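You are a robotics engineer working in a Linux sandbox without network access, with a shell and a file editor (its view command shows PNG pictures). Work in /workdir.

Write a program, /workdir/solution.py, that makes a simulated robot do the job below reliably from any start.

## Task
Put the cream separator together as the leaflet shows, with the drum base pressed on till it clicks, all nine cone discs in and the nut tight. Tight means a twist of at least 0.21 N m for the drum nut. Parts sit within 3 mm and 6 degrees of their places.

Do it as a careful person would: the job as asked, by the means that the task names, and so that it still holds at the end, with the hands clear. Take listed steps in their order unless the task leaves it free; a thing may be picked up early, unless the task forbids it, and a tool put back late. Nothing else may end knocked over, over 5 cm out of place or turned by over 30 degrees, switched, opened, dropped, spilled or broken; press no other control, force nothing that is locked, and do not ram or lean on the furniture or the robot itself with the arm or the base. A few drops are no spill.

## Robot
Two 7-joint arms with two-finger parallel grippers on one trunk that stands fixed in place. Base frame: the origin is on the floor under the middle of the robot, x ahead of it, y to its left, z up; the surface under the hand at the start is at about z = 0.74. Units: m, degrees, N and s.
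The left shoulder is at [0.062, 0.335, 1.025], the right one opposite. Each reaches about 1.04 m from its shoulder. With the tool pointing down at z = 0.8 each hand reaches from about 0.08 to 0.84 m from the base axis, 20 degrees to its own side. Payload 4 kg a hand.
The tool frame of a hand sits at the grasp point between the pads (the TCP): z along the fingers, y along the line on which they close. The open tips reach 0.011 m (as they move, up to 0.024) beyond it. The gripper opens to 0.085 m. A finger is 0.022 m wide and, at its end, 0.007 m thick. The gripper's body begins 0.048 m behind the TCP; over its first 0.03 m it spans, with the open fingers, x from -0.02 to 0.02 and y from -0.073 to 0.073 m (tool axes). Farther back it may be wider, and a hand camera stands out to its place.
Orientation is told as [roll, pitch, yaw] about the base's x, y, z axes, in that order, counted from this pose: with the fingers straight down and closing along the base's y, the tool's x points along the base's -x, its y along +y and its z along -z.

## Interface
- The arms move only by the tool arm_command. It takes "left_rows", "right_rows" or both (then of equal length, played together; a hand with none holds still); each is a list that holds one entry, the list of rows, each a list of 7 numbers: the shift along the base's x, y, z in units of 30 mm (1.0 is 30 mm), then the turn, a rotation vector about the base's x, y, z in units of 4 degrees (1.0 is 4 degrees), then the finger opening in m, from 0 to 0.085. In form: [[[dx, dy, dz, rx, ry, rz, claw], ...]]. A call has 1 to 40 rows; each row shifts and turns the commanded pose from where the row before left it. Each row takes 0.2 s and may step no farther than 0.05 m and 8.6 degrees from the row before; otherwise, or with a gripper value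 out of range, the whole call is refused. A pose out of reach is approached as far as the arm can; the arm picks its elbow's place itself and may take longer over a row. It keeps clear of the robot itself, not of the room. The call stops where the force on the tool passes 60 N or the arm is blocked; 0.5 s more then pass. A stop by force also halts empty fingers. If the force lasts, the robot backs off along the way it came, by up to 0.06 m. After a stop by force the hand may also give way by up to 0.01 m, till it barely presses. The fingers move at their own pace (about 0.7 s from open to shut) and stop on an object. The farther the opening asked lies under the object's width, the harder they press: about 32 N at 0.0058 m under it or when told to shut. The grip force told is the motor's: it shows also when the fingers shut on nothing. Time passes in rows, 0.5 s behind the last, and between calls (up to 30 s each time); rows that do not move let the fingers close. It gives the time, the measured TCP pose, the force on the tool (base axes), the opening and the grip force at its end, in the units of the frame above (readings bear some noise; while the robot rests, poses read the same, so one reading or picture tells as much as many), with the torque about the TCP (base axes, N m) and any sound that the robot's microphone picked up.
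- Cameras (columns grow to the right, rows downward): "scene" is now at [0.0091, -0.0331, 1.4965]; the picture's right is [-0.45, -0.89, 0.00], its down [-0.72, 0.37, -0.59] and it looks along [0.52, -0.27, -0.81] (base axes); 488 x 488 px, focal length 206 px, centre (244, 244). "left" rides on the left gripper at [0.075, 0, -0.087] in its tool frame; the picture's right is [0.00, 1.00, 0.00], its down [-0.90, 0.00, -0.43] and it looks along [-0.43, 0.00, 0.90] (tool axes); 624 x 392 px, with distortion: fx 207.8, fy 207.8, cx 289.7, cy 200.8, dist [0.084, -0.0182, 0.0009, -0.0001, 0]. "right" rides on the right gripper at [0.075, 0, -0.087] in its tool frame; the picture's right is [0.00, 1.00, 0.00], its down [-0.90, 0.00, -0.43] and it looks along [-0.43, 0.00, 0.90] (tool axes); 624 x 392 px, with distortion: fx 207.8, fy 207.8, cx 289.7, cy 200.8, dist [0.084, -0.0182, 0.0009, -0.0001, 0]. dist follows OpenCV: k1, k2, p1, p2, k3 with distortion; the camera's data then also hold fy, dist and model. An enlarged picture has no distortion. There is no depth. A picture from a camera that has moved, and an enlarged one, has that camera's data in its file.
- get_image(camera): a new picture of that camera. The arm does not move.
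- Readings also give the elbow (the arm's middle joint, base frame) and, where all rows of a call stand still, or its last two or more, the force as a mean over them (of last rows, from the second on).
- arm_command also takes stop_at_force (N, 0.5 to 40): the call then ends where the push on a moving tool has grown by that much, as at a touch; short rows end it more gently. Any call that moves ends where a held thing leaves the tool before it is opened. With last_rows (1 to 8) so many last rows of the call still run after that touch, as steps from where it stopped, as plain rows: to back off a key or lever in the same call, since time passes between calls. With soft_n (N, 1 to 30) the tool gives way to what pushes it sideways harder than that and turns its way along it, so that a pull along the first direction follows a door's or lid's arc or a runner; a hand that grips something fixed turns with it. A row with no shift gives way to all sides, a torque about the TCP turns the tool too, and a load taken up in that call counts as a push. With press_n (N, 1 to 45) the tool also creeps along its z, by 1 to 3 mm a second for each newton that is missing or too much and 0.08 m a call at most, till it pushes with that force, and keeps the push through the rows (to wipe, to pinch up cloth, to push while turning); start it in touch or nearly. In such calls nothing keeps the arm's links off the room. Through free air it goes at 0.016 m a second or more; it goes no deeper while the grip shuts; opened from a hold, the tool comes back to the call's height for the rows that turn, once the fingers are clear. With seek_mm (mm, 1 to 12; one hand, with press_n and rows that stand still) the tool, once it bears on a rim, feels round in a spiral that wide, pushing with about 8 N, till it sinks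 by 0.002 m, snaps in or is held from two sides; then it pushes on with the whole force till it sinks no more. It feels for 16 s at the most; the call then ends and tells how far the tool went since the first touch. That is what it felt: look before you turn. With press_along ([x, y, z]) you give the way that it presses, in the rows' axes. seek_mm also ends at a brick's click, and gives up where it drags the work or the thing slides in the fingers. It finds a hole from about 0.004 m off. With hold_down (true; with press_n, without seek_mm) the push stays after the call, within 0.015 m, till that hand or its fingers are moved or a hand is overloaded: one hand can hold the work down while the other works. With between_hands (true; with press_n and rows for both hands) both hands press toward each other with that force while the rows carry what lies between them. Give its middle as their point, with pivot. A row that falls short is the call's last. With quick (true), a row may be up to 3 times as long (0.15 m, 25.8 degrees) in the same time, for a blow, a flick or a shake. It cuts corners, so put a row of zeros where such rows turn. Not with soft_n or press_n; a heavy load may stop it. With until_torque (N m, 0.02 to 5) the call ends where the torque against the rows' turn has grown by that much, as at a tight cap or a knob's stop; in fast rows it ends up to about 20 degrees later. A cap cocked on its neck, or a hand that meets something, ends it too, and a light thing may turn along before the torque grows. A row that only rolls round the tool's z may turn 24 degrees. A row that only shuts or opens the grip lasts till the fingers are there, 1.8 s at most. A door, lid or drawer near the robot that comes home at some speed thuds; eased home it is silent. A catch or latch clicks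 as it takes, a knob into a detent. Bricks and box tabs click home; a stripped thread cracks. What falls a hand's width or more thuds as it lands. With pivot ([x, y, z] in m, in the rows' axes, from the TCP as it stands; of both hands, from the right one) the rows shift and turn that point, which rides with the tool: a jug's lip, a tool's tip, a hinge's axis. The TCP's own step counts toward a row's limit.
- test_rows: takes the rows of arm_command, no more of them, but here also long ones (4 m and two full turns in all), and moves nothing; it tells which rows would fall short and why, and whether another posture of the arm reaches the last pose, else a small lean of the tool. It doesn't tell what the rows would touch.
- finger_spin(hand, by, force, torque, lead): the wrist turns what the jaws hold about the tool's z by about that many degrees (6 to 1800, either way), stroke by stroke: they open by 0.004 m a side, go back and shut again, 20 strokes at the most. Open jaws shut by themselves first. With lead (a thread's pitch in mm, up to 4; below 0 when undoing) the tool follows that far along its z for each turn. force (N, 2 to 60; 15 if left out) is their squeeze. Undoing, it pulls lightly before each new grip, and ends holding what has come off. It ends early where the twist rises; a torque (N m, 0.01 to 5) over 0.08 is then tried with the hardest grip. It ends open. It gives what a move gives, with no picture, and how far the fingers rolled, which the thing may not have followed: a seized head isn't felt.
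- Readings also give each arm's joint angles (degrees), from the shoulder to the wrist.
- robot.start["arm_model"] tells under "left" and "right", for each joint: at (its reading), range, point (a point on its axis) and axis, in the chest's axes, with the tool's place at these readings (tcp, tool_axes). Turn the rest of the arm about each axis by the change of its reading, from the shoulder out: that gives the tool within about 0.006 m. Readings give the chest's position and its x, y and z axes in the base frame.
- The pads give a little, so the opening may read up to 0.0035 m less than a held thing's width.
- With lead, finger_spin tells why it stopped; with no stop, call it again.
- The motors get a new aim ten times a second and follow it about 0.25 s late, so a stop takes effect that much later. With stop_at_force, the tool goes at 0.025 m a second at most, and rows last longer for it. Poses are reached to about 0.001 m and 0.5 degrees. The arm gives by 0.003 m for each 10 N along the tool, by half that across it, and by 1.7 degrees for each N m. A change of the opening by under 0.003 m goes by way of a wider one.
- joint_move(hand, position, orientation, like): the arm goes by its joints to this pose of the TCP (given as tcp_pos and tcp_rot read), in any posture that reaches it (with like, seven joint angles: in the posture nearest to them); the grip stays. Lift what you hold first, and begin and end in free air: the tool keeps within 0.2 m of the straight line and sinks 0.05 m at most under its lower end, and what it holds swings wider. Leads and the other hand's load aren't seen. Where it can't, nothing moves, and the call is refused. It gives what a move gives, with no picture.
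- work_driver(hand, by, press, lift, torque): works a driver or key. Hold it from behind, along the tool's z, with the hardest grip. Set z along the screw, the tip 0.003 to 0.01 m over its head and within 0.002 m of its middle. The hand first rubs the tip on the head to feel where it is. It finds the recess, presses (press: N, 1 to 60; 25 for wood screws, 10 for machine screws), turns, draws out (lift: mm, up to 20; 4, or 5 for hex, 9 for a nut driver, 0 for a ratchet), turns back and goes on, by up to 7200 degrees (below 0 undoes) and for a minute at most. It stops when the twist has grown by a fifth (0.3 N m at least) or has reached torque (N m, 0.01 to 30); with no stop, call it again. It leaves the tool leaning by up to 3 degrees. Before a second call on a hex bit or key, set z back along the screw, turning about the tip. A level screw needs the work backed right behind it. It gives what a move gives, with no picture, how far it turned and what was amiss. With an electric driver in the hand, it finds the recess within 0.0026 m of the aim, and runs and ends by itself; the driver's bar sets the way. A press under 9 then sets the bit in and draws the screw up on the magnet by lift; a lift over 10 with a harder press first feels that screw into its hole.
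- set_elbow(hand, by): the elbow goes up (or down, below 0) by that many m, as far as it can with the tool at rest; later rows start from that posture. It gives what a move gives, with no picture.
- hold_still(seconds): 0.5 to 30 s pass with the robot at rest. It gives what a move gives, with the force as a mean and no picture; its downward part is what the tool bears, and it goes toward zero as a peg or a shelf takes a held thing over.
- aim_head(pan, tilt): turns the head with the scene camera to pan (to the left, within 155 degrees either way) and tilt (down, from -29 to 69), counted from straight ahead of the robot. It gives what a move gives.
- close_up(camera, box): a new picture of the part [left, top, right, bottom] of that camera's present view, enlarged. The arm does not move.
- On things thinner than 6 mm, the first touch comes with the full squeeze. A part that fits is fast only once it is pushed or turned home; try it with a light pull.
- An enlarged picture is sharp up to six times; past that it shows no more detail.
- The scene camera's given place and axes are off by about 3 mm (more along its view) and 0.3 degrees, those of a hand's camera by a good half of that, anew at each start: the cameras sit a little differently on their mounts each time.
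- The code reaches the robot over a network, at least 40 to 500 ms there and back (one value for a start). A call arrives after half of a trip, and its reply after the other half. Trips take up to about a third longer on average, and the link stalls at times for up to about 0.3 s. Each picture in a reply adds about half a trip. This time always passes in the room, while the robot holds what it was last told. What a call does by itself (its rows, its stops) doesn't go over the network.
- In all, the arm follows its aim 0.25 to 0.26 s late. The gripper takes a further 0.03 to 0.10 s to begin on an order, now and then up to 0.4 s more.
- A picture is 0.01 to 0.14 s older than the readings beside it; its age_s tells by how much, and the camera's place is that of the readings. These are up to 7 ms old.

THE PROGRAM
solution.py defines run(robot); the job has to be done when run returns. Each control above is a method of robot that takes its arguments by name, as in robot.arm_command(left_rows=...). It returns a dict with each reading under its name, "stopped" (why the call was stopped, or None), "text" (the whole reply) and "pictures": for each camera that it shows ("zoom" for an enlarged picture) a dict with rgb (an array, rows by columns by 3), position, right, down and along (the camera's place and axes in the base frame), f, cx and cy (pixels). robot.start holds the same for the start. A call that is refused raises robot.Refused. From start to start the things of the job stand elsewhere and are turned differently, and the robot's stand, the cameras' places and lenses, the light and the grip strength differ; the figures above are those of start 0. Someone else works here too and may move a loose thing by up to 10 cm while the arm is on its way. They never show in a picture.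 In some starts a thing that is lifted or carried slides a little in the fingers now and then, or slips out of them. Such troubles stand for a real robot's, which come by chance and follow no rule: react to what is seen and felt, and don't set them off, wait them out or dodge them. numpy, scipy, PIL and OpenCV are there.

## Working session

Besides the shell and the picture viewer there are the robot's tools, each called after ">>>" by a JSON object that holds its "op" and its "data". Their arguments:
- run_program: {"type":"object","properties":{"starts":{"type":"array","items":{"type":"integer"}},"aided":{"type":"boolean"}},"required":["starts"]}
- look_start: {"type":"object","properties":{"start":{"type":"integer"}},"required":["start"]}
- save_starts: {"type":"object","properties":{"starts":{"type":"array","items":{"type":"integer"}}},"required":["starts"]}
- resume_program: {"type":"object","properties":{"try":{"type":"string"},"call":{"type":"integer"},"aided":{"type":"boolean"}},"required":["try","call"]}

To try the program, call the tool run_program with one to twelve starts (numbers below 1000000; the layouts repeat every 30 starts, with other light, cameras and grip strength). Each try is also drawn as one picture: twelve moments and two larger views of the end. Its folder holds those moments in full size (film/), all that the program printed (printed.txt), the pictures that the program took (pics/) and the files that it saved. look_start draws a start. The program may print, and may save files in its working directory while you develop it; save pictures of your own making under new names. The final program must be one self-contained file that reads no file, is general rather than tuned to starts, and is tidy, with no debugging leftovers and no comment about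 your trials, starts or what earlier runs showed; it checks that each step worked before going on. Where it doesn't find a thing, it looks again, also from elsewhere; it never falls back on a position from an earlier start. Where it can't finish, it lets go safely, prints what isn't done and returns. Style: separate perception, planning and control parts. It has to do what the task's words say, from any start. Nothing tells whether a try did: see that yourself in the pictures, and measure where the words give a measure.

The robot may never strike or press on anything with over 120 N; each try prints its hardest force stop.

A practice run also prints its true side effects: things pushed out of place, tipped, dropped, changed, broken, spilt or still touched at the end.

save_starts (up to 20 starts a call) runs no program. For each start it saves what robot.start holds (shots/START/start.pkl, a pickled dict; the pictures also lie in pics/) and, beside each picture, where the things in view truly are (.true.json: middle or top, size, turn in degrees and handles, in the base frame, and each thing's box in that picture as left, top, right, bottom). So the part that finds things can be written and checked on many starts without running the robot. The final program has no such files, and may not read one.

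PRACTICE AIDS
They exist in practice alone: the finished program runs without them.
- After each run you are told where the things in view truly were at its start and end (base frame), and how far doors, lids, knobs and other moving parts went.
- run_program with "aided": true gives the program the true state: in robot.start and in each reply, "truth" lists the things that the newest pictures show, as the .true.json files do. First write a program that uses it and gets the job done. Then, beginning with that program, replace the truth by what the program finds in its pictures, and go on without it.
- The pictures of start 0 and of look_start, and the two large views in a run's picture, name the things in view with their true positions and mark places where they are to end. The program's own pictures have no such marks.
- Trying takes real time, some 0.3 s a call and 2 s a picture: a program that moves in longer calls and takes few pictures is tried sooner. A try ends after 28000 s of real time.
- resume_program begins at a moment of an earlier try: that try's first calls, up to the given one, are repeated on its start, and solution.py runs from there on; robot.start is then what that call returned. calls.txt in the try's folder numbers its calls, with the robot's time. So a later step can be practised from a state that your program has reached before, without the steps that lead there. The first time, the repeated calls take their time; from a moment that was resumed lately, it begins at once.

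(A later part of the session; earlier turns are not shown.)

```bash
cd /workdir/dev; cat src/30_perception.py src/32_search.py
```

```text
# ======================================================================================================
# Perception
# ======================================================================================================

# Lowest and highest hue, and least saturation. Glare turns brass pale and greenish, or white.
COLOURS = {'red': (-20, 14, 0.25), 'orange': (8, 50, 0.25), 'brass': (25, 95, 0.1), 'yellow': (32, 70, 0.2),
           'green': (100, 165, 0.22), 'teal': (172, 203, 0.22), 'blue': (203, 245, 0.2)}


class Camera:
    """What is learnt about a camera: the colour that it gives to grey and the error of its mount."""

    def __init__(self, wide_picture):
        pixels = cv2.blur(np.asarray(wide_picture['rgb'], np.float32), (3, 3))[::3, ::3].reshape(-1, 3)
        pixels = pixels[(pixels.min(1) > 50) & (pixels.max(1) < 245)]
        tints = np.log(pixels / pixels[:, 1:2])
        grey = np.median(tints, 0)
        for width in (0.1, 0.06, 0.04, 0.03, 0.03):
            off = np.linalg.norm(tints - grey, axis=1)
            grey = tints[off <= max(width, off.min())].mean(0)
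        self.grey = np.exp(grey - grey.mean()).astype(np.float32)
        self.mount_error = np.zeros(6)


def told_pose(picture):
    axes = np.stack([picture['right'], picture['down'], picture['along']], 1)
    return Pose(1000 * np.asarray(picture['position']), Rotation.from_matrix(axes).as_matrix())


def sample(picture, pixels):
    return cv2.remap(picture, (pixels - 0.5).astype(np.float32), None, cv2.INTER_LINEAR,
                     borderMode=cv2.BORDER_REPLICATE)


class View:
    """An enlarged picture, the pose of its camera (x right, y down, z ahead) and what hides things in it."""

    def __init__(self, picture, camera):
        self.told = told_pose(picture)
        self.correct(camera.mount_error)
        self.focal, self.centre = picture['f'], np.array([picture['cx'], picture['cy']])
        rgb = np.asarray(picture['rgb'], np.float32) / camera.grey
        self.rgb = cv2.GaussianBlur(np.minimum(rgb, 255 / camera.grey.max()), (0, 0), 0.7)
        self.size = np.array(self.rgb.shape[1::-1])
        self.grain = 0.4 + np.median(np.linalg.norm(np.diff(self.rgb, axis=1), axis=-1))
        self.hiders = []

    def correct(self, mount_error):
        self.camera = self.told @ Pose().stepped(mount_error)

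    def project(self, points):
        local = self.camera.inverse @ points
        return self.centre + self.focal * local[..., :2] / np.maximum(local[..., 2:], 1.0)

    def project_sums(self, places, offsets):
        """The pixels of all the offsets from all the places."""
        x, y, z = (np.add.outer(one, other, dtype=np.float32)
                   for one, other in zip((self.camera.inverse @ places).T, (offsets @ self.camera.R).T))
        scale = np.float32(self.focal) / np.maximum(z, 1)
        return np.dstack([x * scale, y * scale]) + self.centre.astype(np.float32)

    def onto_level(self, pixels, height):
        """Where the rays through the pixels meet the level at this height."""
        rays = np.insert((pixels - self.centre) / self.focal, 2, 1.0, axis=-1) @ self.camera.R.T
        return self.camera.p + rays * (height - self.camera.p[2]) / np.minimum(rays[..., 2:], -0.2)

    def shows(self, pixels, border=3):
        return ((pixels > border) & (pixels < self.size - border)).all(-1)

    def sample(self, pixels):
        return sample(self.rgb, pixels)

    def sees(self, points, things):
        """Which of the points lie in the picture with none of the things in front of them."""
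        return self.unhidden(points, [*things, *self.hiders], self.shows(self.project(points)))

    def unhidden(self, points, things, among=True):
        seen = np.broadcast_to(among, len(points)).copy()
        rays = unit(self.camera.p - points)
        for thing in things:
            ahead = ((thing.middle - points) * rays).sum(1)
            miss = np.linalg.norm(points + rays * ahead[:, None] - thing.middle, axis=1)
            crossing = np.flatnonzero(seen & (miss < thing.radius) & (ahead > -thing.radius))
            strides = np.arange(0, 2 * thing.radius, max(1.2, thing.radius / 70))
            depths = np.maximum(ahead[crossing, None] - thing.radius, 1.2) + strides
            inside = thing.distance(points[crossing, None] + rays[crossing, None] * depths[..., None]) < -0.3
            seen[crossing] = ~inside.any(1)
        return seen


def has_colour(rgb, colour):
    hue, saturation, value = np.moveaxis(cv2.cvtColor(rgb / np.float32(255), cv2.COLOR_RGB2HSV), -1, 0)
    if colour == 'plain':
        return saturation < 0.25
    if colour == 'dark':
        return (saturation < 0.28) & (value < 0.42)
    low, high, least = COLOURS[colour]
    glare = (colour == 'brass') & (value > 0.8) & (saturation <= least)
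    return ((hue - low) % 360 < high - low) & (saturation > least) & (value > 0.08) | glare


def colour_share(view, points, colour):
    """For each row of points, the share of those in the picture that have the colour."""
    pixels = view.project(points)
    shown = view.shows(pixels)
    return (has_colour(view.sample(pixels), colour) & shown).sum(-1) / np.maximum(shown.sum(-1), 3)


def own_colour(view, thing):
    points = thing.pose @ thing.shape.face_points
    points = points[view.sees(points, [])]
    return colour_share(view, points[None], thing.shape.colour)[0] if len(points) else 0.0


@dataclass
class Slack:
    """How far off a guessed pose may be."""
    across: float
    height: float
    tilt: float
    heading: float = 4.0

    @property
    def spread(self):
        return np.array([self.across, self.across, self.height, self.tilt, self.tilt, self.heading])


@dataclass
class Fit:
    pose: Pose
    match: float = 0.0  # share of the visible contour that lies on edges of the picture
    seen: float = 0.0  # share of the contour that is visible
    pivot: np.ndarray = None
    weight: np.ndarray = None  # information matrix of a step about the pivot

    @property
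    def good(self):
        return self.match > 0.5 and self.seen > 0.15


def edges_across(view, pixels, tangents, reach, count=10):
    """Offsets and strengths (0 to 1) of the picture's edges that run along the tangents, within reach."""
    normals = tangents[:, ::-1] * (1, -1)
    offsets = np.arange(-reach - 2, reach + 2.1, 0.5)
    scan = pixels[:, None] + normals[:, None] * offsets[:, None]
    before, middle, after = (view.sample(scan + tangents[:, None] * shift) for shift in (-1.5, 0, 1.5))
    slope = np.linalg.norm(np.gradient(before + middle + after, 0.5, axis=1), axis=-1) / 3
    skew = np.linalg.norm(after - before, axis=-1) / 3
    left, here, right = slope[:, :-2], slope[:, 1:-1], slope[:, 2:]
    clear = np.maximum(slope - 1.5 * skew - 0.5 * view.grain, 0)
    dominant = slope / (ndimage.maximum_filter1d(slope, 13, axis=1) + 1e-6)
    strength = (clear / (clear + view.grain) * dominant)[:, 1:-1] * ((here >= left) & (here > right))
    place = offsets[1:-1] + 0.25 * (left - right) / np.minimum(left - 2 * here + right, -1e-6)
    best = np.argsort(-strength, axis=1)[:, :count]
    return np.take_along_axis(place, best, 1), np.take_along_axis(strength, best, 1)


def match_edges(jacobian, offsets, strengths, spread, prior, starts, blurs):
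    """Anneals each start toward the step that lays the contour on edges; returns the likeliest step."""
    evidence = 40.0 / len(jacobian)
    products = (jacobian[:, :, None] * jacobian[:, None]).reshape(len(jacobian), -1)
    steps = starts
    for blur in blurs:
        shifts = steps @ jacobian.T
        pull = strengths * np.exp(-0.5 * np.minimum(((offsets - shifts[..., None]) / blur) ** 2, 60))
        total = pull.sum(-1) + 0.15
        weight = (evidence / blur ** 2 * (1 - 0.15 / total) @ products).reshape(-1, 6, 6)
        goal = evidence / blur ** 2 * ((pull * offsets).sum(-1) / total) @ jacobian + prior / spread ** 2
        steps = np.linalg.solve(weight + np.diag(spread ** -2.0), goal[..., None])[..., 0]
    best = np.argmax(evidence * np.log(total).sum(1) - 0.5 * (((steps - prior) / spread) ** 2).sum(1))
    return steps[best], weight[best], np.mean(total[best] > 0.3)


def fit(views, guess, slack, others=(), pivot=None, tries=60):
    """The pose near the guessed thing's at which its contour lies best on the edges of the pictures."""
    random = np.random.default_rng(0)
    pose, spread = guess.pose, slack.spread
    pivot = guess.middle if pivot is None else pivot
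    moved = np.zeros(6)
    for share, count in ((1.0, tries), (0.25, tries // 4 + 1), (0.0, 1)):
        scans, seen = [], 0.0
        for view in views:
            points, directions = guess.shape.contour(pose.inverse @ view.camera.p)
            points, directions = pose @ points, directions @ pose.R.T
            visible = view.sees(points, [Thing(guess.shape, pose), *others])
            seen = max(seen, visible.mean())
            if visible.sum() < 12:
                continue
            points, pixels = points[visible], view.project(points[visible])
            tangents = unit(view.project(points + 0.01 * directions[visible]) - pixels)
            motions = [*np.broadcast_to(np.eye(3)[:, None], (3, *points.shape)),
                       *np.radians(np.cross(np.eye(3)[:, None], points - pivot - moved[:3]))]
            jacobian = np.stack([((view.project(points + 0.01 * motion) - pixels) / 0.01
                                  * tangents[:, ::-1] * (1, -1)).sum(1) for motion in motions], 1)
            sway = share * np.sqrt(((jacobian * spread) ** 2).sum(1).mean())
            scans.append((jacobian, *edges_across(view, pixels, tangents, min(2.5 * sway + 3, 90)), sway))
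        if not scans:
            return Fit(guess.pose)
        jacobian, offsets, strengths = (np.concatenate([scan[i] for scan in scans]) for i in range(3))
        starts = random.normal(size=(count, 6)) * spread * share
        starts[0] = 0
        blurs = np.geomspace(max(0.35 * scans[0][3], 1.0), 0.7, 14 if share else 6)
        step, weight, match = match_edges(jacobian, offsets, strengths, spread, -moved, starts, blurs)
        pose = pose.stepped(step, pivot + moved[:3])
        moved += step
    return Fit(pose, match, seen, pivot + moved[:3], weight)


def edge_directions(rgb, grain):
    """For each pixel, the cosine and sine of twice the bearing across its edge, weighted by the edge's clearness."""
    across, along = (cv2.Sobel(rgb, -1, *order, scale=1 / 8) for order in ((1, 0), (0, 1)))
    xx, yy, xy = (np.einsum('ijk,ijk->ij', a, b) for a, b in ((across, across), (along, along), (across, along)))
    return np.stack([xx - yy, 2 * xy]) / (xx + yy + (1.5 * grain) ** 2)


class Sheet:
    """A level rectangle of cells, onto which pictures are laid as if seen from straight above."""

    def __init__(self, corners, cell):
        (left, near), (right, far) = np.min(corners, 0)[:2], np.max(corners, 0)[:2]
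        self.cell = cell
        self.places = np.stack(np.meshgrid(np.arange(left, right, cell), np.arange(near, far, cell)), -1)

    @classmethod
    def under(cls, view, height):
        """The sheet that the view covers."""
        corners = view.onto_level(np.array(list(product(*zip((0, 0), view.size)))), height)
        return cls(corners, max(1.0, np.sqrt(np.ptp(corners[:, :2], axis=0).prod() / view.size.prod())))

    def picture(self, view, height):
        """What the view shows of the level at this height, and where it shows it."""
        pixels = view.project(np.insert(self.places, 2, height, axis=-1))
        return view.sample(pixels), view.shows(pixels)

    def roundness(self, view, radius, height):
        """For each place, how much of a level circle round it runs along edges of the picture."""
        rgb, shown = self.picture(view, height)
        span = int(radius / self.cell) + 3
        y, x = np.mgrid[-span:span + 1, -span:span + 1]
        band = np.exp(-0.5 * (np.hypot(x, y) - radius / self.cell) ** 2)
        return sum(cv2.filter2D(field * shown, -1, band * wave(2 * np.arctan2(y, x)) / band.sum(),
                                borderType=cv2.BORDER_CONSTANT)
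                   for field, wave in zip(edge_directions(rgb, view.grain), (np.cos, np.sin)))


def with_heading(views, thing):
    """The thing turned about its axis so that its label or snout lies where that colour shows."""
    if thing.shape not in MARKS:
        return thing
    colour, marks = MARKS[thing.shape]
    poses = [thing.pose.spun(yaw) for yaw in range(0, 360, 3)]
    shares = sum(colour_share(view, np.array([pose @ marks for pose in poses]), colour) for view in views)
    return Thing(thing.shape, poses[np.argmax(ndimage.gaussian_filter1d(shares, 1.5, mode='wrap'))])


def faces_so(views, thing, if_hidden):
    """Whether the views show the thing's snout, if it has one, where its pose puts it."""
    if thing.shape not in MARKS:
        return True
    colour, marks = MARKS[thing.shape]
    shown = [(thing.pose @ marks)[view.sees(thing.pose @ marks, [])] for view in views]
    shares = [colour_share(view, points[None], colour)[0] for view, points in zip(views, shown) if len(points) > 5]
    return max(shares) > 0.3 if shares else if_hidden


def round_guesses(view, shape, sheet, level, count):
    """Upright poses on this level at which the picture shows the shape's main circles and its colour."""
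    score = np.mean([sheet.roundness(view, radius, level + height) for radius, height in shape.circles[:3]], 0)
    peaks = (score == ndimage.maximum_filter(score, 9)) & (score > 0.17)
    if not peaks.any():
        return []
    places = np.insert(sheet.places[peaks][np.argsort(-score[peaks])], 2, level, axis=1)
    coloured = colour_share(view, places[:, None] + shape.face_points, shape.colour) > 0.45
    return [Pose(place) for place in places[coloured][:count]]


def plug_guesses(view, sheet, level):
    """Poses of the plug, lying either way round or standing, for each green patch of its size."""
    rgb, shown = sheet.picture(view, level + 4)
    patches, count = ndimage.label(ndimage.binary_opening(has_colour(rgb, 'green') & shown))
    areas = np.bincount(patches.ravel()) * sheet.cell ** 2
    guesses = []
    for index in np.flatnonzero((areas > 200) & (areas < 3000)):
        places = sheet.places[patches == index]
        direction = np.linalg.svd(places - places.mean(0), full_matrices=False)[2][0]
        extent = (places - places.mean(0)) @ direction
        middle = np.r_[places.mean(0) + direction * (extent.min() + extent.max()) / 2, level + 4]
        for way in (0, 180):
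            lying = turned(pitch=92, yaw=bearing(direction) + way)
            guesses.append(Pose(middle - 40 * lying[:, 2], lying))
        standing = view.onto_level(view.project(middle), level + 65) - 65 * UP
        guesses += [Pose(standing, turned(yaw=yaw)) for yaw in (0, 45, 90, 135)]
    return guesses


def rating(view, shape, found):
    """How well a fit bears out that it is this shape, from 0 to 1."""
    toppling = shape is PLUG and 5 < found.pose.tilt < 60
    colour = own_colour(view, Thing(shape, found.pose))
    return found.match * min(1.0, found.seen / 0.6) * min(1.0, colour / 0.8) * (0.7 if toppling else 1.0)


def bear_out(view, shape, guesses, slack, others):
    """Those of the guesses that a fit bears out, as sightings (rating, thing)."""
    sightings = []
    for guess in guesses:
        rough = fit([view], Thing(shape, guess), slack, others, tries=60)
        if rough.match > 0.3:
            fine = fit([view], with_heading([view], Thing(shape, rough.pose)), Slack(1.5, 4, 3), others, tries=20)
            sightings.append((rating(view, shape, fine), Thing(shape, fine.pose)))
    return [entry for entry in sightings if entry[0] > 0.55]


def search(view, shape, level, count, others):
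    """Sightings of everything at about this level that looks like the shape as it is laid out."""
    sheet = Sheet.under(view, level)
    guesses = plug_guesses(view, sheet, level) if shape is PLUG else round_guesses(view, shape, sheet, level, count)
    return bear_out(view, shape, guesses, Slack(4, 6, 5, 10), others)


ATTITUDES = [turned(pitch=tilt, yaw=yaw) for tilt in range(0, 181, 15)
             for yaw in np.linspace(0, 360, int(24 * np.sin(np.radians(tilt))) + 1, endpoint=False)]


def edge_scores(view, shape, poses, places):
    """How well the view's edges bear out the shape in each of the poses, shifted to each of the places."""
    centre = places.mean(0)
    blur = 1.3 * view.focal / np.linalg.norm(centre - view.camera.p)
    fields = cv2.GaussianBlur(np.dstack(edge_directions(view.rgb, view.grain)), (0, 0), blur)
    fields[[0, -1]] = fields[:, [0, -1]] = 0
    scores = np.zeros((len(poses), len(places)), np.float32)
    for pose, row in zip(poses, scores):
        there = pose.shifted(centre)
        points, directions = shape.contour(there.inverse @ view.camera.p)
        visible = np.flatnonzero(view.unhidden(there @ points, [Thing(shape, there)]))
        chosen = visible[::len(visible) // 50 + 1]
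        along = view.project(there @ (points + directions)[chosen]) - view.project(there @ points[chosen])
        doubled = 2 * np.arctan2(along[:, 0], -along[:, 1])
        wanted = np.c_[np.cos(doubled), np.sin(doubled)].astype(np.float32)
        if len(chosen) > 12 and np.linalg.norm(wanted.mean(0)) < 0.6:  # seen edge on, it would match any straight line
            row[:] = np.concatenate([
                np.einsum('ijk,jk->i', sample(fields, view.project_sums(batch, pose @ points[chosen])), wanted)
                for batch in np.array_split(places, len(places) // 4000 + 1)]) / len(chosen) * len(visible) ** 0.25
    return scores


def cuts_into(thing, others, depth):
    """Whether the thing would reach so deep into one of the others, or be that very one."""
    return any(min(clearance(thing.skin(), [other], 0), clearance(other.skin(), [thing], 0)) < -depth
               or other.shape is thing.shape and np.linalg.norm(other.middle - thing.middle) < 2.8 for other in others)


def tumbled_guesses(views, shape, places, others):
    """Likely poses of the shape in any attitude, with its lowest point at the height of one of the places."""
    places = places[np.any([view.shows(view.project(places)) for view in views], 0)]
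    if not len(places):
        return []
    if shape is PLUG:
        levels = np.arange(places[:, 2].min(), places[:, 2].max() + 1, 15)
        return [guess for view, level in product(views, levels)
                for guess in plug_guesses(view, Sheet.under(view, level), level)
                if not cuts_into(Thing(shape, guess), others, 5)]
    poses = [Pose(-(turn @ shape.ball[0]) * (1, 1, 0) - (shape.skin() @ turn[2]).min() * UP, turn)
             for turn in ATTITUDES]
    scores, guesses = sum(edge_scores(view, shape, poses, places) for view in views), []
    for _ in range(12):
        near = np.linalg.norm(places - places[scores.max(0).argmax()], axis=1) < 20
        best = [poses[index].shifted(places[near][scores[index, near].argmax()])
                for index in np.argsort(-scores[:, near].max(1))[:5]]
        guesses += [guess for guess in best if not cuts_into(Thing(shape, guess), others, 5)]
        scores[:, near] = -1
    return guesses[:20]


def search_tumbled(view, shape, places, others):
    """Sightings of the shape, however it lies at one of the places."""
    guesses = tumbled_guesses([view], shape, places, others)
    return [entry for entry in bear_out(view, shape, guesses, Slack(3, 8, 8, 8), others) if entry[0] > 0.68]


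def make_out(views, shape, places, others, guesses=()):
    """A part that may have fallen, as several views together show it; None if they do not bear it out."""
    best, part = 0.55, None
    for guess in [*guesses, *tumbled_guesses(views, shape, places, others)]:
        rough = fit(views, Thing(shape, guess), Slack(4, 6, 6, 8), others, tries=60)
        if rough.match > 0.3:
            fine = fit(views, with_heading(views, Thing(shape, rough.pose)), Slack(1.5, 2, 3), others, tries=30)
            worth = max(rating(view, shape, fine) for view in views) + 0.03 * (fine.pose.tilt < 10)
            if worth > best and not cuts_into(Thing(shape, fine.pose), others, 3):
                best, part = worth, Thing(shape, fine.pose)
    if part and shape in REVERSIBLE and part.pose.tilt > 90:
        part.pose = part.pose @ Pose(REVERSIBLE[shape] * UP, turned(roll=180))
    return part


def still_there(views, thing, others):
    """False if a view shows the thing's place well, and none shows it there."""
    fits = [fit([view], thing, Slack(2.5, 4, 3), others, tries=20) for view in views]
    return max((found.match for found in fits if found.seen > 0.5), default=1.0) > 0.55


def overlapping(one, other):
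    """Whether two sightings claim the same piece of the table."""
    if PLUG in (one.shape, other.shape):
        return np.linalg.norm((one.middle - other.middle)[:2]) < 10
    widths = [max(r for r, _ in thing.shape.outline) for thing in (one, other)]
    return np.linalg.norm((one.pose.p - other.pose.p)[:2]) < 0.7 * sum(widths)


def pick_out(sightings, wanted, known=()):
    """Sightings of the wanted shapes that overlap neither each other nor known things.

    Where two claim one place, the one that explains more edges wins.
    """
    def evidence(sighting):
        return (sighting[0] - 0.58) * sum(radius for radius, _ in sighting[1].shape.circles) ** 0.75

    wanted, chosen = list(wanted), []
    for _, thing in sorted(sightings, key=evidence, reverse=True):
        if thing.shape in wanted and not any(overlapping(thing, other) for other in [*chosen, *known]):
            chosen.append(thing)
            wanted.remove(thing.shape)
    return chosen


def find_mats(views):
    sheet = Sheet([(150, -1000), (1000, 550)], 2.0)
    teal = False
    for view in views:
        rgb, shown = sheet.picture(view, TABLE_HEIGHT + MAT_THICKNESS)
        teal = teal | (has_colour(rgb, 'teal') & shown)
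    patches, count = ndimage.label(ndimage.binary_opening(teal, np.ones((13, 13))))
    mats = []
    for index in range(1, count + 1):
        places = sheet.places[patches == index]
        if len(places) * sheet.cell ** 2 > 20000:
            middle, (length, width), yaw = cv2.minAreaRect(places.astype(np.float32))
            block = ((-length / 2 - 1, -width / 2 - 1, 0), (length / 2 + 1, width / 2 + 1, MAT_THICKNESS))
            mats.append(Thing(Shape('mat', blocks=(block,)), yawed(yaw, (*middle, TABLE_HEIGHT))))
    return mats


def find_leaflet(view):
    """The leaflet, as the leaning board that is brighter than what lies round it, or None."""
    def border(inset):
        corners = [(0, 210 - inset, inset), (0, 210 - inset, 300 - inset), (0, inset - 210, 300 - inset),
                   (0, inset - 210, inset)]
        return np.concatenate([np.linspace(corners[i - 1], corners[i], 9)[1:-1] for i in range(4)])

    places = np.insert(Sheet([(500, -600), (1050, 300)], 7.0).places.reshape(-1, 2), 2, TABLE_HEIGHT, axis=1)
    best, pose = 0.0, None
    for yaw in range(-30, 31, 3):
        leaning = Pose(R=turned(pitch=LEAFLET_LEAN, yaw=yaw))
        inside, outside = (view.sample(view.project(places[:, None] + leaning @ border(inset))).mean(-1)
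                           for inset in (7, -7))
        contrast = np.tanh(np.log((inside + 1) / (outside + 1)) / 0.1).mean(1)
        if contrast.max() > best:
            best, pose = contrast.max(), leaning.shifted(places[contrast.argmax()])
    return Thing(LEAFLET, pose) if best > 0.5 else None


def calibrate(views, thing, camera):
    """Corrects the camera's mount and the thing's place till all views agree about the thing.

    The thing stands upright at a known height. Returns whether they came to agree.
    """
    doubt = np.array([2, 2, 4, 0.2, 0.2, 0.2, 100, 100, 0.1, 0.05, 0.05, 100])
    error = camera.mount_error
    for slack in (Slack(4, 5, 1.5), Slack(1, 1, 0.7), Slack(0.5, 0.5, 0.4)):
        fits = [fit([view], thing, slack, tries=100) for view in views]
        if not all(found.good for found in fits):
            return False
        normal = np.diag(doubt ** -2.0)
        goal = normal @ np.r_[-error, np.zeros(6)]
        for view, found in zip(views, fits):
            axes, lever = view.camera.R, found.pivot - view.camera.p
            effect = np.hstack([np.zeros((6, 6)), np.eye(6)])
            effect[:3, :3], effect[3:, 3:6] = -axes, -axes
            effect[:3, 3:6] = -np.radians(np.cross(axes.T, lever).T)
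            normal += effect.T @ found.weight @ effect
            goal += effect.T @ found.weight @ np.r_[found.pivot - thing.middle, thing.pose.step_to(found.pose)[3:]]
        change, step = np.linalg.solve(normal, goal).reshape(2, 6)
        error = error + change
        thing.pose = thing.pose.shifted(step[:3] * (1, 1, 0)).spun(step[5])
        for view in views:
            view.correct(error)
    if max(np.linalg.norm(found.pivot - thing.middle) for found in fits) > 1.5:
        return False
    camera.mount_error = error
    return True
```

```bash
cd /workdir/dev; cat src/40_planning.py
```

```text
# ======================================================================================================
# Planning
# ======================================================================================================

UPPER_ARM, FOREARM, WRIST = 420.0, 314.0, 309.0
WIDE_OPEN = 85.0
HOVER = 70.0  # how far off a part the hand has its last look at it
WITHDRAWN = 130.0  # how far off the other hand it turns on its side for a handover
ALL_ROUND = np.arange(0, 360, 15)


class Reach:
    """What an arm can do with its elbow up."""

    def __init__(self, shoulder):
        self.shoulder = shoulder
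        self.shunned = []  # poses of the hand that have just let it down

    def joints(self, hand):
        """The ways from the shoulder to the elbow and to the wrist."""
        to_wrist = hand.p + WRIST * hand.axis - self.shoulder
        span, along = np.linalg.norm(to_wrist, axis=-1, keepdims=True), unit(to_wrist)
        ahead = (UPPER_ARM ** 2 - FOREARM ** 2 + span ** 2) / (2 * span)
        aside = np.sqrt(np.maximum(UPPER_ARM ** 2 - ahead ** 2, 0))
        return along * ahead + unit(UP - along * along[..., 2:]) * aside, to_wrist

    def strain(self, hand):
        """How near the arm is to its limits with the hand at this pose; infinite beyond them."""
        elbow, wrist = self.joints(hand)
        hinge = np.cross(wrist - elbow, -hand.axis)
        shares = np.abs([(np.linalg.norm(wrist, axis=-1) - 497) / 227,
                         (angle_between(wrist - elbow, -hand.axis) - 64) / 50,
                         angle_between(hinge, np.cross(UP, wrist)) / 120,
                         angle_between(hinge, -hand.R[..., 1]) / 165])
        doubt = sum(4 * np.exp(-((hand.p - other.p) ** 2).sum(-1) / 60 ** 2 - ((hand.R - other.R) ** 2).sum((-2, -1)))
                    for other in self.shunned)
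        return np.where(shares.max(0) < 1, (shares ** 8).sum(0) + doubt, np.inf)

    def winding(self, hand, wrist_roll=0.0):
        """The hand's yaw, counted on so that the last joint never has to pass its stop between two poses."""
        middle = bearing(hand.p + WRIST * hand.axis - self.shoulder) + 180 + wrist_roll
        return middle + wrapped(bearing(hand.R[:, 1]) - 90 - middle)


class Bench:
    """What stands where."""

    def __init__(self):
        self.table = Thing(TABLE, Pose(TABLE_HEIGHT * UP))
        self.mats, self.fixtures, self.loose, self.stack = [], [], [], []

    @property
    def ground(self):
        return [self.table, *self.mats]

    def standing(self, *but):
        return [thing for thing in self.fixtures + self.loose + self.stack if thing not in but]

    def obstacles(self, *but):
        return self.ground + self.standing(*but)

    def without(self, part):
        other = copy(self)
        other.loose = [thing for thing in self.loose if thing is not part]
        return other

    def over_stack(self, place):
        return np.linalg.norm((place - self.stack[0].pose.p)[:2]) < 65

    def level(self, places):
        """The height of the table or mat at these places."""
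        probes = np.insert(np.asarray(places, float)[..., :2], 2, TABLE_HEIGHT + MAT_THICKNESS / 2, axis=-1)
        return TABLE_HEIGHT + MAT_THICKNESS * np.any([mat.distance(probes) < 0 for mat in self.mats], axis=0)

    def spots(self, centre, radius, gap):
        """Points on the ground round the centre."""
        places = Sheet([centre - radius, centre + radius], gap).places.reshape(-1, 2)
        return np.insert(places, 2, self.level(places), axis=1)

    def spots_on_stack(self):
        """Points all through the space in which a part may come to lie on the stack."""
        centre, top = self.stack[0].pose.p, top_of(self.stack)
        places = Sheet([centre - 63, centre + 63], 3.5).places.reshape(-1, 2)
        places = places[np.linalg.norm(places - centre[:2], axis=1) < 63]
        return np.concatenate([np.insert(places, 2, height, axis=1) for height in np.arange(top - 92, top, 3.5)])

    @property
    def hiders(self):
        """The big things behind which others may be hidden."""
        return self.stack + [thing for thing in self.fixtures if thing.shape is LEAFLET]

    def waiting(self, shape):
        return [part for part in self.loose if part.shape is shape]

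    def stacked(self, shape):
        return [thing for thing in self.stack if thing.shape is shape]

    @property
    def to_mount(self):
        return ORDER[len(self.stack[1:]):]

    def add_loose(self, part):
        """Notes a part, never sunk into the ground, and the peg or rails that it waits on."""
        points = part.skin()
        height = (points[:, 2] - self.level(points)).min()
        part.pose = part.pose.shifted(max(-height, 0) * UP)
        self.loose.append(part)
        if part.shape in RAISED and 4 < height < 30 and self.mats and clearance(part.pose.p[None], self.fixtures) > 20:
            mat = min(self.mats, key=lambda mat: np.linalg.norm(mat.pose.p - part.pose.p))
            self.fixtures.append(Thing(RAILS if part.shape is RING else PEG, Pose(part.pose.p, mat.pose.R)))

    def move_stack(self, member, pose):
        """Moves the stack over the table so that this member of it comes to the pose."""
        motion = yawed(pose.heading, pose.p * (1, 1, 0)) @ yawed(member.pose.heading, member.pose.p * (1, 1, 0)).inverse
        for thing in self.stack:
            thing.pose = motion @ thing.pose


def top_of(things):
    return max(thing.skin()[:, 2].max() for thing in things)


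def hand_points(opening, load=None):
    """Points all over the hand, and over what it holds, in the hand's frame."""
    return np.concatenate([fingers(round(opening)).skin(4.0), PALM.skin(14.0)] + ([load.skin()] if load else []))


def hand_body(hand, opening):
    return [Thing(fingers(round(opening)), hand), Thing(PALM, hand)]


@dataclass
class Hold:
    """Where the fingers take a part: across `width`, with their tips at height `tips`, never under `floor`.

    They open by `play` more than that, and may stay higher by `spare` where something is in their way.
    """
    width: float
    tips: float
    floor: float
    play: float
    most_lean: float = 40.0
    off_axis: float = 0.0
    spare: float = 0.0


HOLDS = {
    DRUM: Hold(16, 64, 50, 24), RING: Hold(70, -5, -7.5, 12, most_lean=30, spare=5.2),
    DISC: Hold(58, -9, -14.5, 14, spare=9.2), TOP_DISC: Hold(28, 15.5, 13.5, 16), HOOD: Hold(38, 62.5, 60.5, 16),
    NUT: Hold(32.2, 2.5, 2, 12, spare=4), CHAMBER: Hold(68.8, 15, 12.5, 14),
    FLOAT: Hold(14, 13.8, 13.3, 16, most_lean=30), BOWL: Hold(2.6, 50, 47, 13, most_lean=20, off_axis=73.9),
    MILK_SPOUT: Hold(4.0, 21, 20, 13, most_lean=20, off_axis=53.7),
    CREAM_SPOUT: Hold(4.0, 21, 20, 13, most_lean=20, off_axis=53.7)}


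# Belts (height, width, distance from the axis) across which a part can be taken however it lies.
BELTS = {DRUM: ((40, 16, 0), (6, 77.6, 0)), RING: ((1.75, 70, 0),), DISC: ((1, 58, 0),), TOP_DISC: ((1, 58, 0),),
         HOOD: ((10, 68.9, 0), (30, 68.9, 0)), NUT: ((6, 32.2, 0),), CHAMBER: ((23, 68.8, 0), (1.5, 2.9, 49.4)),
         FLOAT: ((3, 57.8, 0),), BOWL: ((57, 2.6, 73.9), (4, 78.6, 0)),
         MILK_SPOUT: ((25, 4, 53.7), (10, 14.5, 48)), CREAM_SPOUT: ((25, 4, 53.7), (10, 14.5, 48))}


@dataclass
class Grip:
    hand: Pose  # in the part's frame
    width: float
    opening: float
    cost: float
    spare: float = 0.0
    grounded: bool = False  # whether the finger tips go down to the ground


def round_grips(shape):
    hold = HOLDS[shape]
    for lean in np.arange(0, hold.most_lean + 1, 10):
        contact = max(hold.tips + 4, hold.floor + 4 * np.cos(np.radians(lean)) + 11 * np.sin(np.radians(lean)))
        for side, yaw in product({hold.off_axis, -hold.off_axis}, ALL_ROUND):
            hand = Pose().spun(yaw) @ Pose((0, side, contact), turned(pitch=lean)).raised(tip_reach(hold.width) - 4)
            yield Grip(hand, hold.width, hold.width + hold.play, lean / 10, hold.spare)
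            if hold.tips < 0:
                rise = -hold.tips - 3
                yield Grip(hand.shifted(rise * UP), hold.width, hold.width + 7, lean / 10 + 3, hold.spare - rise)


def plug_grips(pose):
    """A standing plug is pinched from above; a lying one is taken aslant, by its handle or its stem."""
    if pose.tilt < 30:
        for lean, yaw in product((0, 15, 30), (90, 270)):
            hand = Pose().spun(yaw) @ Pose((0, 0, 70), turned(pitch=lean)).raised(tip_reach(10))
            yield Grip(hand, 10.0, 28.0, lean / 10)
        return
    top_up = Pose().spun(0 if pose.R[2, 0] > 0 else 180)
    for slant, flip, (width, place, cost) in product((35, 45, 60, 75, 90, 105), (0, 180), ((34, 61, 0), (10, 35, 1))):
        tips = (11 * abs(np.cos(np.radians(slant))) - 5, 0, place + slant / 9)
        hand = top_up @ Pose(tips, turned(pitch=slant)).raised(tip_reach(width)).spun(flip)
        lean = (pose @ hand).tilt
        yield Grip(hand, width, width + 12, cost + lean / 30 + max(slant - 45, 0) / 45 + flip / 180, spare=3.5)


def grips(part):
    return plug_grips(part.pose) if part.shape is PLUG else round_grips(part.shape)


def belt_grips(part):
    """Grips from above on a part that has fallen over."""
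    for (height, width, off_axis), lean, depth in product(BELTS[part.shape], range(-180, 180, 15), (4, 8)):
        for side, yaw in product({off_axis, -off_axis}, ALL_ROUND + bearing(part.pose.R[2])):
            hand = Pose().spun(yaw) @ Pose((0, side, height), turned(pitch=lean)).raised(tip_reach(width) - depth)
            lean_there, skew = (part.pose @ hand).tilt, abs((part.pose @ hand).R[2, 1])
            if lean_there < 50 and skew < 0.7:
                yield Grip(hand, width, min(width + 12, WIDE_OPEN), lean_there / 30 + skew + 4 / depth, spare=2.0)


def over_ground(grip, part, bench):
    """The grip, raised where the shut fingers would go into the ground; None if that takes too much."""
    hand = part.pose @ grip.hand
    if hand.p[2] > TABLE_HEIGHT + 45 and hand.tilt < 45:
        return grip
    tips = hand @ np.concatenate([fingers(round(opening)).skin(4.0) for opening in (grip.width, grip.opening)])
    depth = (bench.level(tips) - tips[:, 2]).max()
    if depth < -1.2:
        return grip
    if depth > grip.spare + 2.2:
        return None
    return replace(grip, hand=part.pose.inverse @ hand.shifted(depth * UP), opening=min(grip.opening, grip.width + 9),
                   cost=grip.cost + 2 * max(depth - grip.spare, 0), grounded=True)


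@dataclass
class Goal:
    """Where a part is to be set down from above."""
    base: Thing  # what it comes to rest on, or is guided by
    choices: Pose  # the poses that it may have, in the frame of the base
    entry: float  # the height over them at which it may first touch
    staging: float  # a height over them at which it is clear of everything
    most_lean: float = 90.0  # of the hand

    @property
    def poses(self):
        return self.base.pose @ self.choices


# For each part: the part that guides it, its height on that when seated, and when it may first touch.
SEATS = {
    DRUM: (HOUSING, 61.2, 78), RING: (DRUM, 5.2, 50), DISC: (DRUM, 13.1, 85), TOP_DISC: (DRUM, 12.2, 85),
    HOOD: (DRUM, 8.5, 65), NUT: (DRUM, 81.4, 96), MILK_SPOUT: (HOUSING, 103.1, 140),
    CREAM_SPOUT: (MILK_SPOUT, 26.0, 33), CHAMBER: (CREAM_SPOUT, 26.0, 33), FLOAT: (CHAMBER, 10.2, 37),
    BOWL: (CHAMBER, 27.0, 37), PLUG: (BOWL, 10.0, 26)}
DISC_PITCH = 4.0
HEADINGS = {MILK_SPOUT: [-50], CREAM_SPOUT: [50], PLUG: [0, 180]}  # from the label's, as the leaflet shows them


def seat_for(shape, bench):
    guide_shape, height, entry = SEATS[shape]
    guide = bench.stacked(guide_shape)[0]
    if shape in (DISC, TOP_DISC):
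        height += DISC_PITCH * len(bench.stacked(DISC))
    headings = np.add(HEADINGS.get(shape, ALL_ROUND), bench.stack[0].pose.heading - guide.pose.heading)
    staging = top_of(bench.stack) + 22 - guide.pose.p[2] - height
    return Goal(guide, yawed(headings, height * UP), entry - height, staging, 3.0 if shape is NUT else 90.0)


def resting_place(shape, pose, bench):
    """The goal of putting a part down in this pose."""
    spins = [0] if shape in HEADINGS or pose.tilt > 10 else ALL_ROUND
    return Goal(bench.table, bench.table.pose.inverse @ pose.spun(spins), 20.0, 45.0)


def plan_setting(reach, goal, load, opening, bench, hand_now):
    """The best of the goal's poses for this load, as (cost, index), or None."""
    hands = goal.poses @ load.pose.inverse
    costs = (reach.strain(hands) + reach.strain(hands.shifted(goal.staging * UP))
             + angle_between(hands.R[..., 1], hand_now.R[:, 1]) / 180)
    costs[hands.tilt > goal.most_lean] = np.inf
    others = [thing for thing in bench.standing(*bench.stack) if thing.shape not in (PEG, RAILS)]
    points = hand_points(opening)
    for index in np.argsort(costs):
        if np.isinf(costs[index]):
            break
        if (clearance(hands[index] @ points, others, 8) > 6
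                and clearance(hands[index].raised(11) @ points, bench.ground, 3) > -5):
            return costs[index], index
    return None


def free_way_in(part, grip, bench):
    """The room that the open hand has on its way down to this grip."""
    points = part.pose @ grip.hand @ hand_points(grip.opening)
    points = np.concatenate([points + height * UP for height in (0, 6, 12, 20, 30)])
    if (clearance(points, [part], 3) < 0.4 or clearance(points + 2 * UP, bench.ground, 3) < 0
            or clearance(part.pose @ grip.hand @ fingers(round(grip.width)).skin(4.0), [part], 3) < -1.6):
        return 0.0
    return clearance(points, bench.standing(part), 12)


def ranked(reach, part, candidates, bench, hand_now):
    """The grips that this arm can reach over the ground, as (cost, grip), the easiest first."""
    candidates = list(filter(None, (over_ground(grip, part, bench) for grip in candidates)))
    if not candidates:
        return []
    hands = [part.pose @ grip.hand for grip in candidates]
    hands = Pose([hand.p for hand in hands], [hand.R for hand in hands])
    costs = ([grip.cost for grip in candidates] + reach.strain(hands) + reach.strain(hands.shifted(HOVER * UP))
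             + angle_between(hands.R[..., 1], hand_now.R[:, 1]) / 180)
    return [(costs[index], candidates[index]) for index in np.argsort(costs) if np.isfinite(costs[index])]


def plan_grip(reach, part, goal, bench, hand_now, most_cost=np.inf):
    """The best grip with which this arm can take the part and bring it to the goal: (cost, grip) or None."""
    bench, best = bench.without(part), None
    for cost, grip in ranked(reach, part, grips(part), bench, hand_now):
        if cost >= most_cost:
            break
        load = Thing(part.shape, grip.hand.inverse)
        setting = plan_setting(reach, goal, load, grip.width + 8, bench, part.pose @ grip.hand)
        if setting and cost + setting[0] < most_cost:
            room = free_way_in(part, grip, bench)
            if room > 1.5 and cost + setting[0] + 6 / room - 0.5 < most_cost:
                most_cost = cost + setting[0] + 6 / room - 0.5
                best = most_cost, grip
    return best


def can_swing(reach, hand, points, bench):
    """Whether the hand can turn about its TCP from upright to this pose."""
    poses = sweep(hand.aligned(UP), hand, 0, np.linspace(0, 1, 13))
    return (all(np.isfinite(reach.strain(pose)) for pose in poses)
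            and all(clearance(pose @ points, bench.obstacles(), 21) > 20 for pose in poses[::-2]))


def meeting_poses(giver, taker, giving, taking):
    """Poses of a part in the air at which two arms can reach these hand poses on it, the easiest first."""
    level = Pose().aligned(taking.axis - giving.axis).R.T
    side = np.sign(taker.shoulder[1])
    turns = np.array([turned(yaw=yaw) @ turned(roll=-90 * side) @ turned(yaw=spin) @ level
                      for yaw, spin in product((-25, 0, 25), ALL_ROUND)])
    places = np.array(list(product((380, 470), (-240, -120, 0, 120), (900, 980, 1060, 1140))))
    poses = Pose(np.repeat(places, len(turns), axis=0), np.tile(turns, (len(places), 1, 1)))
    costs = poses.p[:, 2] / 150
    for reach, hands in ((giver, poses @ giving), (taker, poses @ taking)):
        costs = costs + reach.strain(hands) + reach.strain(hands.raised(WITHDRAWN))
        costs[hands.tilt > 105] = np.inf
    return [poses[index] for index in np.argsort(costs)[:150] if np.isfinite(costs[index])]


def plan_handover(giver, taker, load, width, goal, bench):
    """Where the load is passed on, and the other hand's grip that gets it to the goal: (pose, grip) or None."""
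    giving, options = load.pose.inverse, []
    for grip in round_grips(load.shape):
        points = grip.hand @ np.concatenate([hand_points(grip.opening), fingers(round(grip.width)).skin(4.0)])
        ways = [points + back * way for back in (0, 15, 40) for way in (grip.hand.axis, -giving.axis)]
        room = clearance(np.concatenate(ways), hand_body(giving, width) + hand_body(giving, width + 10), 15)
        if room > 4:
            options.append((grip.cost + 20 / room, grip))
    onward = (grip for _, grip in sorted(options, key=lambda option: option[0])
              if plan_setting(taker, goal, Thing(load.shape, grip.hand.inverse), grip.width + 8, bench, Pose()))
    for grip in islice(onward, 6):
        for pose in meeting_poses(giver, taker, giving, grip.hand):
            if all(can_swing(reach, (pose @ hand).raised(back), hand_points(70, Thing(load.shape, hand.inverse)), bench)
                   for (reach, hand), back in product(((giver, giving), (taker, grip.hand)), (0, WITHDRAWN))):
                return pose, grip
    return None


def plan_rescue(giver, taker, part, goal, bench, hand_now):
    """A grip with which one arm can take a fallen part and pass it to the other: (cost, grip) or None."""
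    bench, options = bench.without(part), []
    for cost, grip in ranked(giver, part, belt_grips(part), bench, hand_now):
        room = free_way_in(part, grip, bench)
        if room > 1.5:
            options.append((cost + 6 / room, grip))
        if len(options) > 20:
            break
    for cost, grip in sorted(options, key=lambda option: option[0])[::4]:
        if plan_handover(giver, taker, Thing(part.shape, grip.hand.inverse), grip.width, goal, bench):
            return cost, grip
    return None


def lowest_release(hand, openings, bench):
    """How far over this pose the hand has to stay to be clear of the stack and the ground, or None."""
    tips = hand @ np.concatenate([fingers(round(opening)).skin(4.0) for opening in openings])
    skin = np.concatenate([thing.skin() for thing in bench.stack])
    for height in np.arange(0, 60, 1.0):
        if (clearance(tips + height * UP, bench.stack + bench.ground, 3) > 0.5
                and Thing(PALM, hand.shifted(height * UP)).distance(skin).min() > 3):
            return height
    return None


def plan_nudge(reach, part, seat):
    """Where shut fingers touch the high side of a part that hangs over its seat, and their drag; or None."""
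    offset = (part.pose.p - seat.p) * (1, 1, 0)
    outward = unit(offset - 30 * part.pose.axis * (1, 1, 0))
    tips = seat.p * (1, 1, 0) + outward * np.clip(offset @ outward + 31, 33, 38) + top_of([part]) * UP
    hands = yawed(bearing(outward) + np.array([-10, 0, 10, 170, 180, 190]), tips + tip_reach(0) * UP)
    costs = reach.strain(hands) + (0.2, 0, 0.2, 0.2, 0, 0.2)
    drag = -outward * np.clip(offset @ outward + 1, 2.5, tips @ outward - seat.p @ outward - 29.5)
    return (hands[np.argmin(costs)], drag) if np.isfinite(costs.min()) else None


def plan_shove(reach, part, bench):
    """Where shut fingers touch a part that no grip can take, and their way on from there; or None."""
    others, skin = bench.standing(part), part.skin(4.0)
    prop = min(others, key=lambda thing: thing.distance(skin).min())
    away = unit((part.middle - prop.pose.p) * (1, 1, 0))
    for point in skin[np.argsort(-skin @ (UP + away))[:80:4]]:
        drop = np.clip(point[2] - bench.level(point) - 4, 0, 20)
        for hand in (yawed(bearing(away) + yaw, point + 4 * away + tip_reach(0) * UP) for yaw in (0, 180, 20, 160)):
            way = 32 * away - drop * UP
            points = np.concatenate([hand.shifted(share * way) @ hand_points(0) for share in (0, 0.25, 0.5, 1)])
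            if reach.strain(hand) < 1.5 and clearance(points, others, 3) > 1:
                return hand, way
    return None


def free_places(part, attitude, bench, near):
    """Poses with this attitude in which the part could lie well clear of the rest, at four places near a point."""
    lying = Pose(-attitude @ part.shape.ball[0] * (part.shape is PLUG), attitude)
    lying.p[2] = -(part.shape.skin() @ attitude[2]).min()
    width = np.hypot(*(lying @ part.shape.skin())[:, :2].T).max() + 6
    outline = cv2.convexHull(np.concatenate([mat.skin(100.0) for mat in bench.mats])[:, :2].astype(np.float32))

    def free(spot):
        cover = spot + np.concatenate([round_points(radius, 10, 24) for radius in (width, width / 2, 0)])
        return (cv2.pointPolygonTest(outline, tuple(spot[:2]), True) > width and (bench.level(cover) == spot[2]).all()
                and clearance(cover, bench.standing(part), 40) > 20)

    spots = sorted(bench.spots(near, 480.0, 30.0), key=lambda spot: np.linalg.norm(spot - near))
    return [yawed(heading, spot) @ lying for spot in islice(filter(free, spots), 0, 8, 2)
            for heading in (ALL_ROUND[::2] if part.shape in HEADINGS or lying.tilt > 10 else [0])]


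def at_rest(part):
    """The attitude in which a part is laid down."""
    if part.shape is PLUG:
        return turned(pitch=92.7) @ turned(yaw=180 * (part.pose.R[2, 0] > 0))
    return np.eye(3)


# Lines of sight in the hand's frame that pass the fingers; the last one passes any load too.
AHEAD, TO_LEFT, TO_RIGHT, BESIDE = unit(np.array([(24, 0, -100), (20, 70, -100), (20, -70, -100), (-8, 75, -100)]))


def plan_view(reach, eye, point, sight, points, bench, hand_now, earlier=()):
    """A pose of the hand, unlike the earlier ones, at which the sight from its camera ends at the point, or None."""
    options = []
    for lean, yaw in product((-15, 0, 15, 30, 45), ALL_ROUND):
        turn = turned(pitch=lean, yaw=yaw)
        hand = Pose(point - turn @ (eye + sight), turn)
        cost = reach.strain(hand) + abs(lean) / 45 + np.linalg.norm(hand_now.step_to(hand)[3:]) / 180
        for other in earlier:
            cost += 3 * np.exp(-(np.linalg.norm(other.step_to(hand)[3:]) / 70) ** 2)
            cost += 3 * np.exp(-(angle_between(other @ eye - point, hand @ eye - point) / 22) ** 2)
        options.append((cost, hand))
    for cost, hand in sorted(options, key=lambda option: option[0]):
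        if np.isfinite(cost) and clearance(hand @ points, bench.obstacles()) > 20:
            return hand
    return None


def sweep(start, end, turn, shares):
    """Poses at these shares of the straight way from start to end, on which the hand yaws by `turn`."""
    step = start.step_to(end.stepped(np.r_[0, 0, 0, -turn * UP]))
    return [start.stepped(step * share).stepped(np.r_[0, 0, 0, turn * share * UP]) for share in shares]


def plan_route(reach, start, end, turn, points, obstacles, keep_low):
    """The lowest clear way up, across and down, as legs (from, to, yaw), or None.

    Where a leaning hand cannot go so high, it crosses upright. With `keep_low` it rises to a high end only near it.
    """
    def clear(pose):
        return clearance(pose @ points, obstacles, 13) > 12

    def lifted(pose, level):
        return pose.shifted(max(level - pose.p[2], 0) * UP)

    def way(one, other, yaw):
        step = one.step_to(other)
        count = int(max(np.linalg.norm(step[:3]) / 15, abs(yaw) / 8, angle_between(one.axis, other.axis) / 4))
        return sweep(one, other, yaw, np.linspace(0, 1, count + 2))

    def stops(pose, level, upright):
        if not upright or pose.tilt < 3:
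            return [pose, lifted(pose, level)]
        free = next(filter(clear, (pose.shifted(height * UP) for height in range(0, 150, 15))), pose)
        return [pose, free, lifted(free.aligned(UP), level)]

    def routes():
        back = (start.p - end.p) * (1, 1, 0)
        for level in np.arange(start.p[2] + 10, end.p[2] - 30, 10) if keep_low else ():
            feet = (end.shifted(gap * unit(back) + (level - end.p[2]) * UP)
                    for gap in np.arange(60, min(np.linalg.norm(back) - 20, 200), 15))
            for foot in islice(filter(clear, feet), 0, 3, 2):
                yield [start, lifted(start, level)], [foot, lifted(foot, end.p[2]), end]
        low, high = sorted((start.p[2], end.p[2]))
        for level, upright in product([*np.arange(high, high + 300, 15), *np.arange(high, low, -30)], (False, True)):
            yield stops(start, level, upright), stops(end, level, upright)[::-1]

    fallback = None
    for first, last in routes():
        legs = [*zip(first, first[1:], [0, 0]), (first[-1], last[0], turn), *zip(last, last[1:], [0, 0])]
        reachable = all(np.isfinite(reach.strain(pose)) for leg in legs for pose in way(*leg)[1:-1])
        crossing = [leg for leg in legs if np.abs(leg[0].step_to(leg[1])[[0, 1, 3, 4, 5]]).max() > 0.1
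                    or leg in legs[1:-1]]
        if (reachable or not fallback) and all(clear(pose) for leg in crossing for pose in way(*leg)):
            if reachable:
                return legs
            fallback = legs
    return fallback
```

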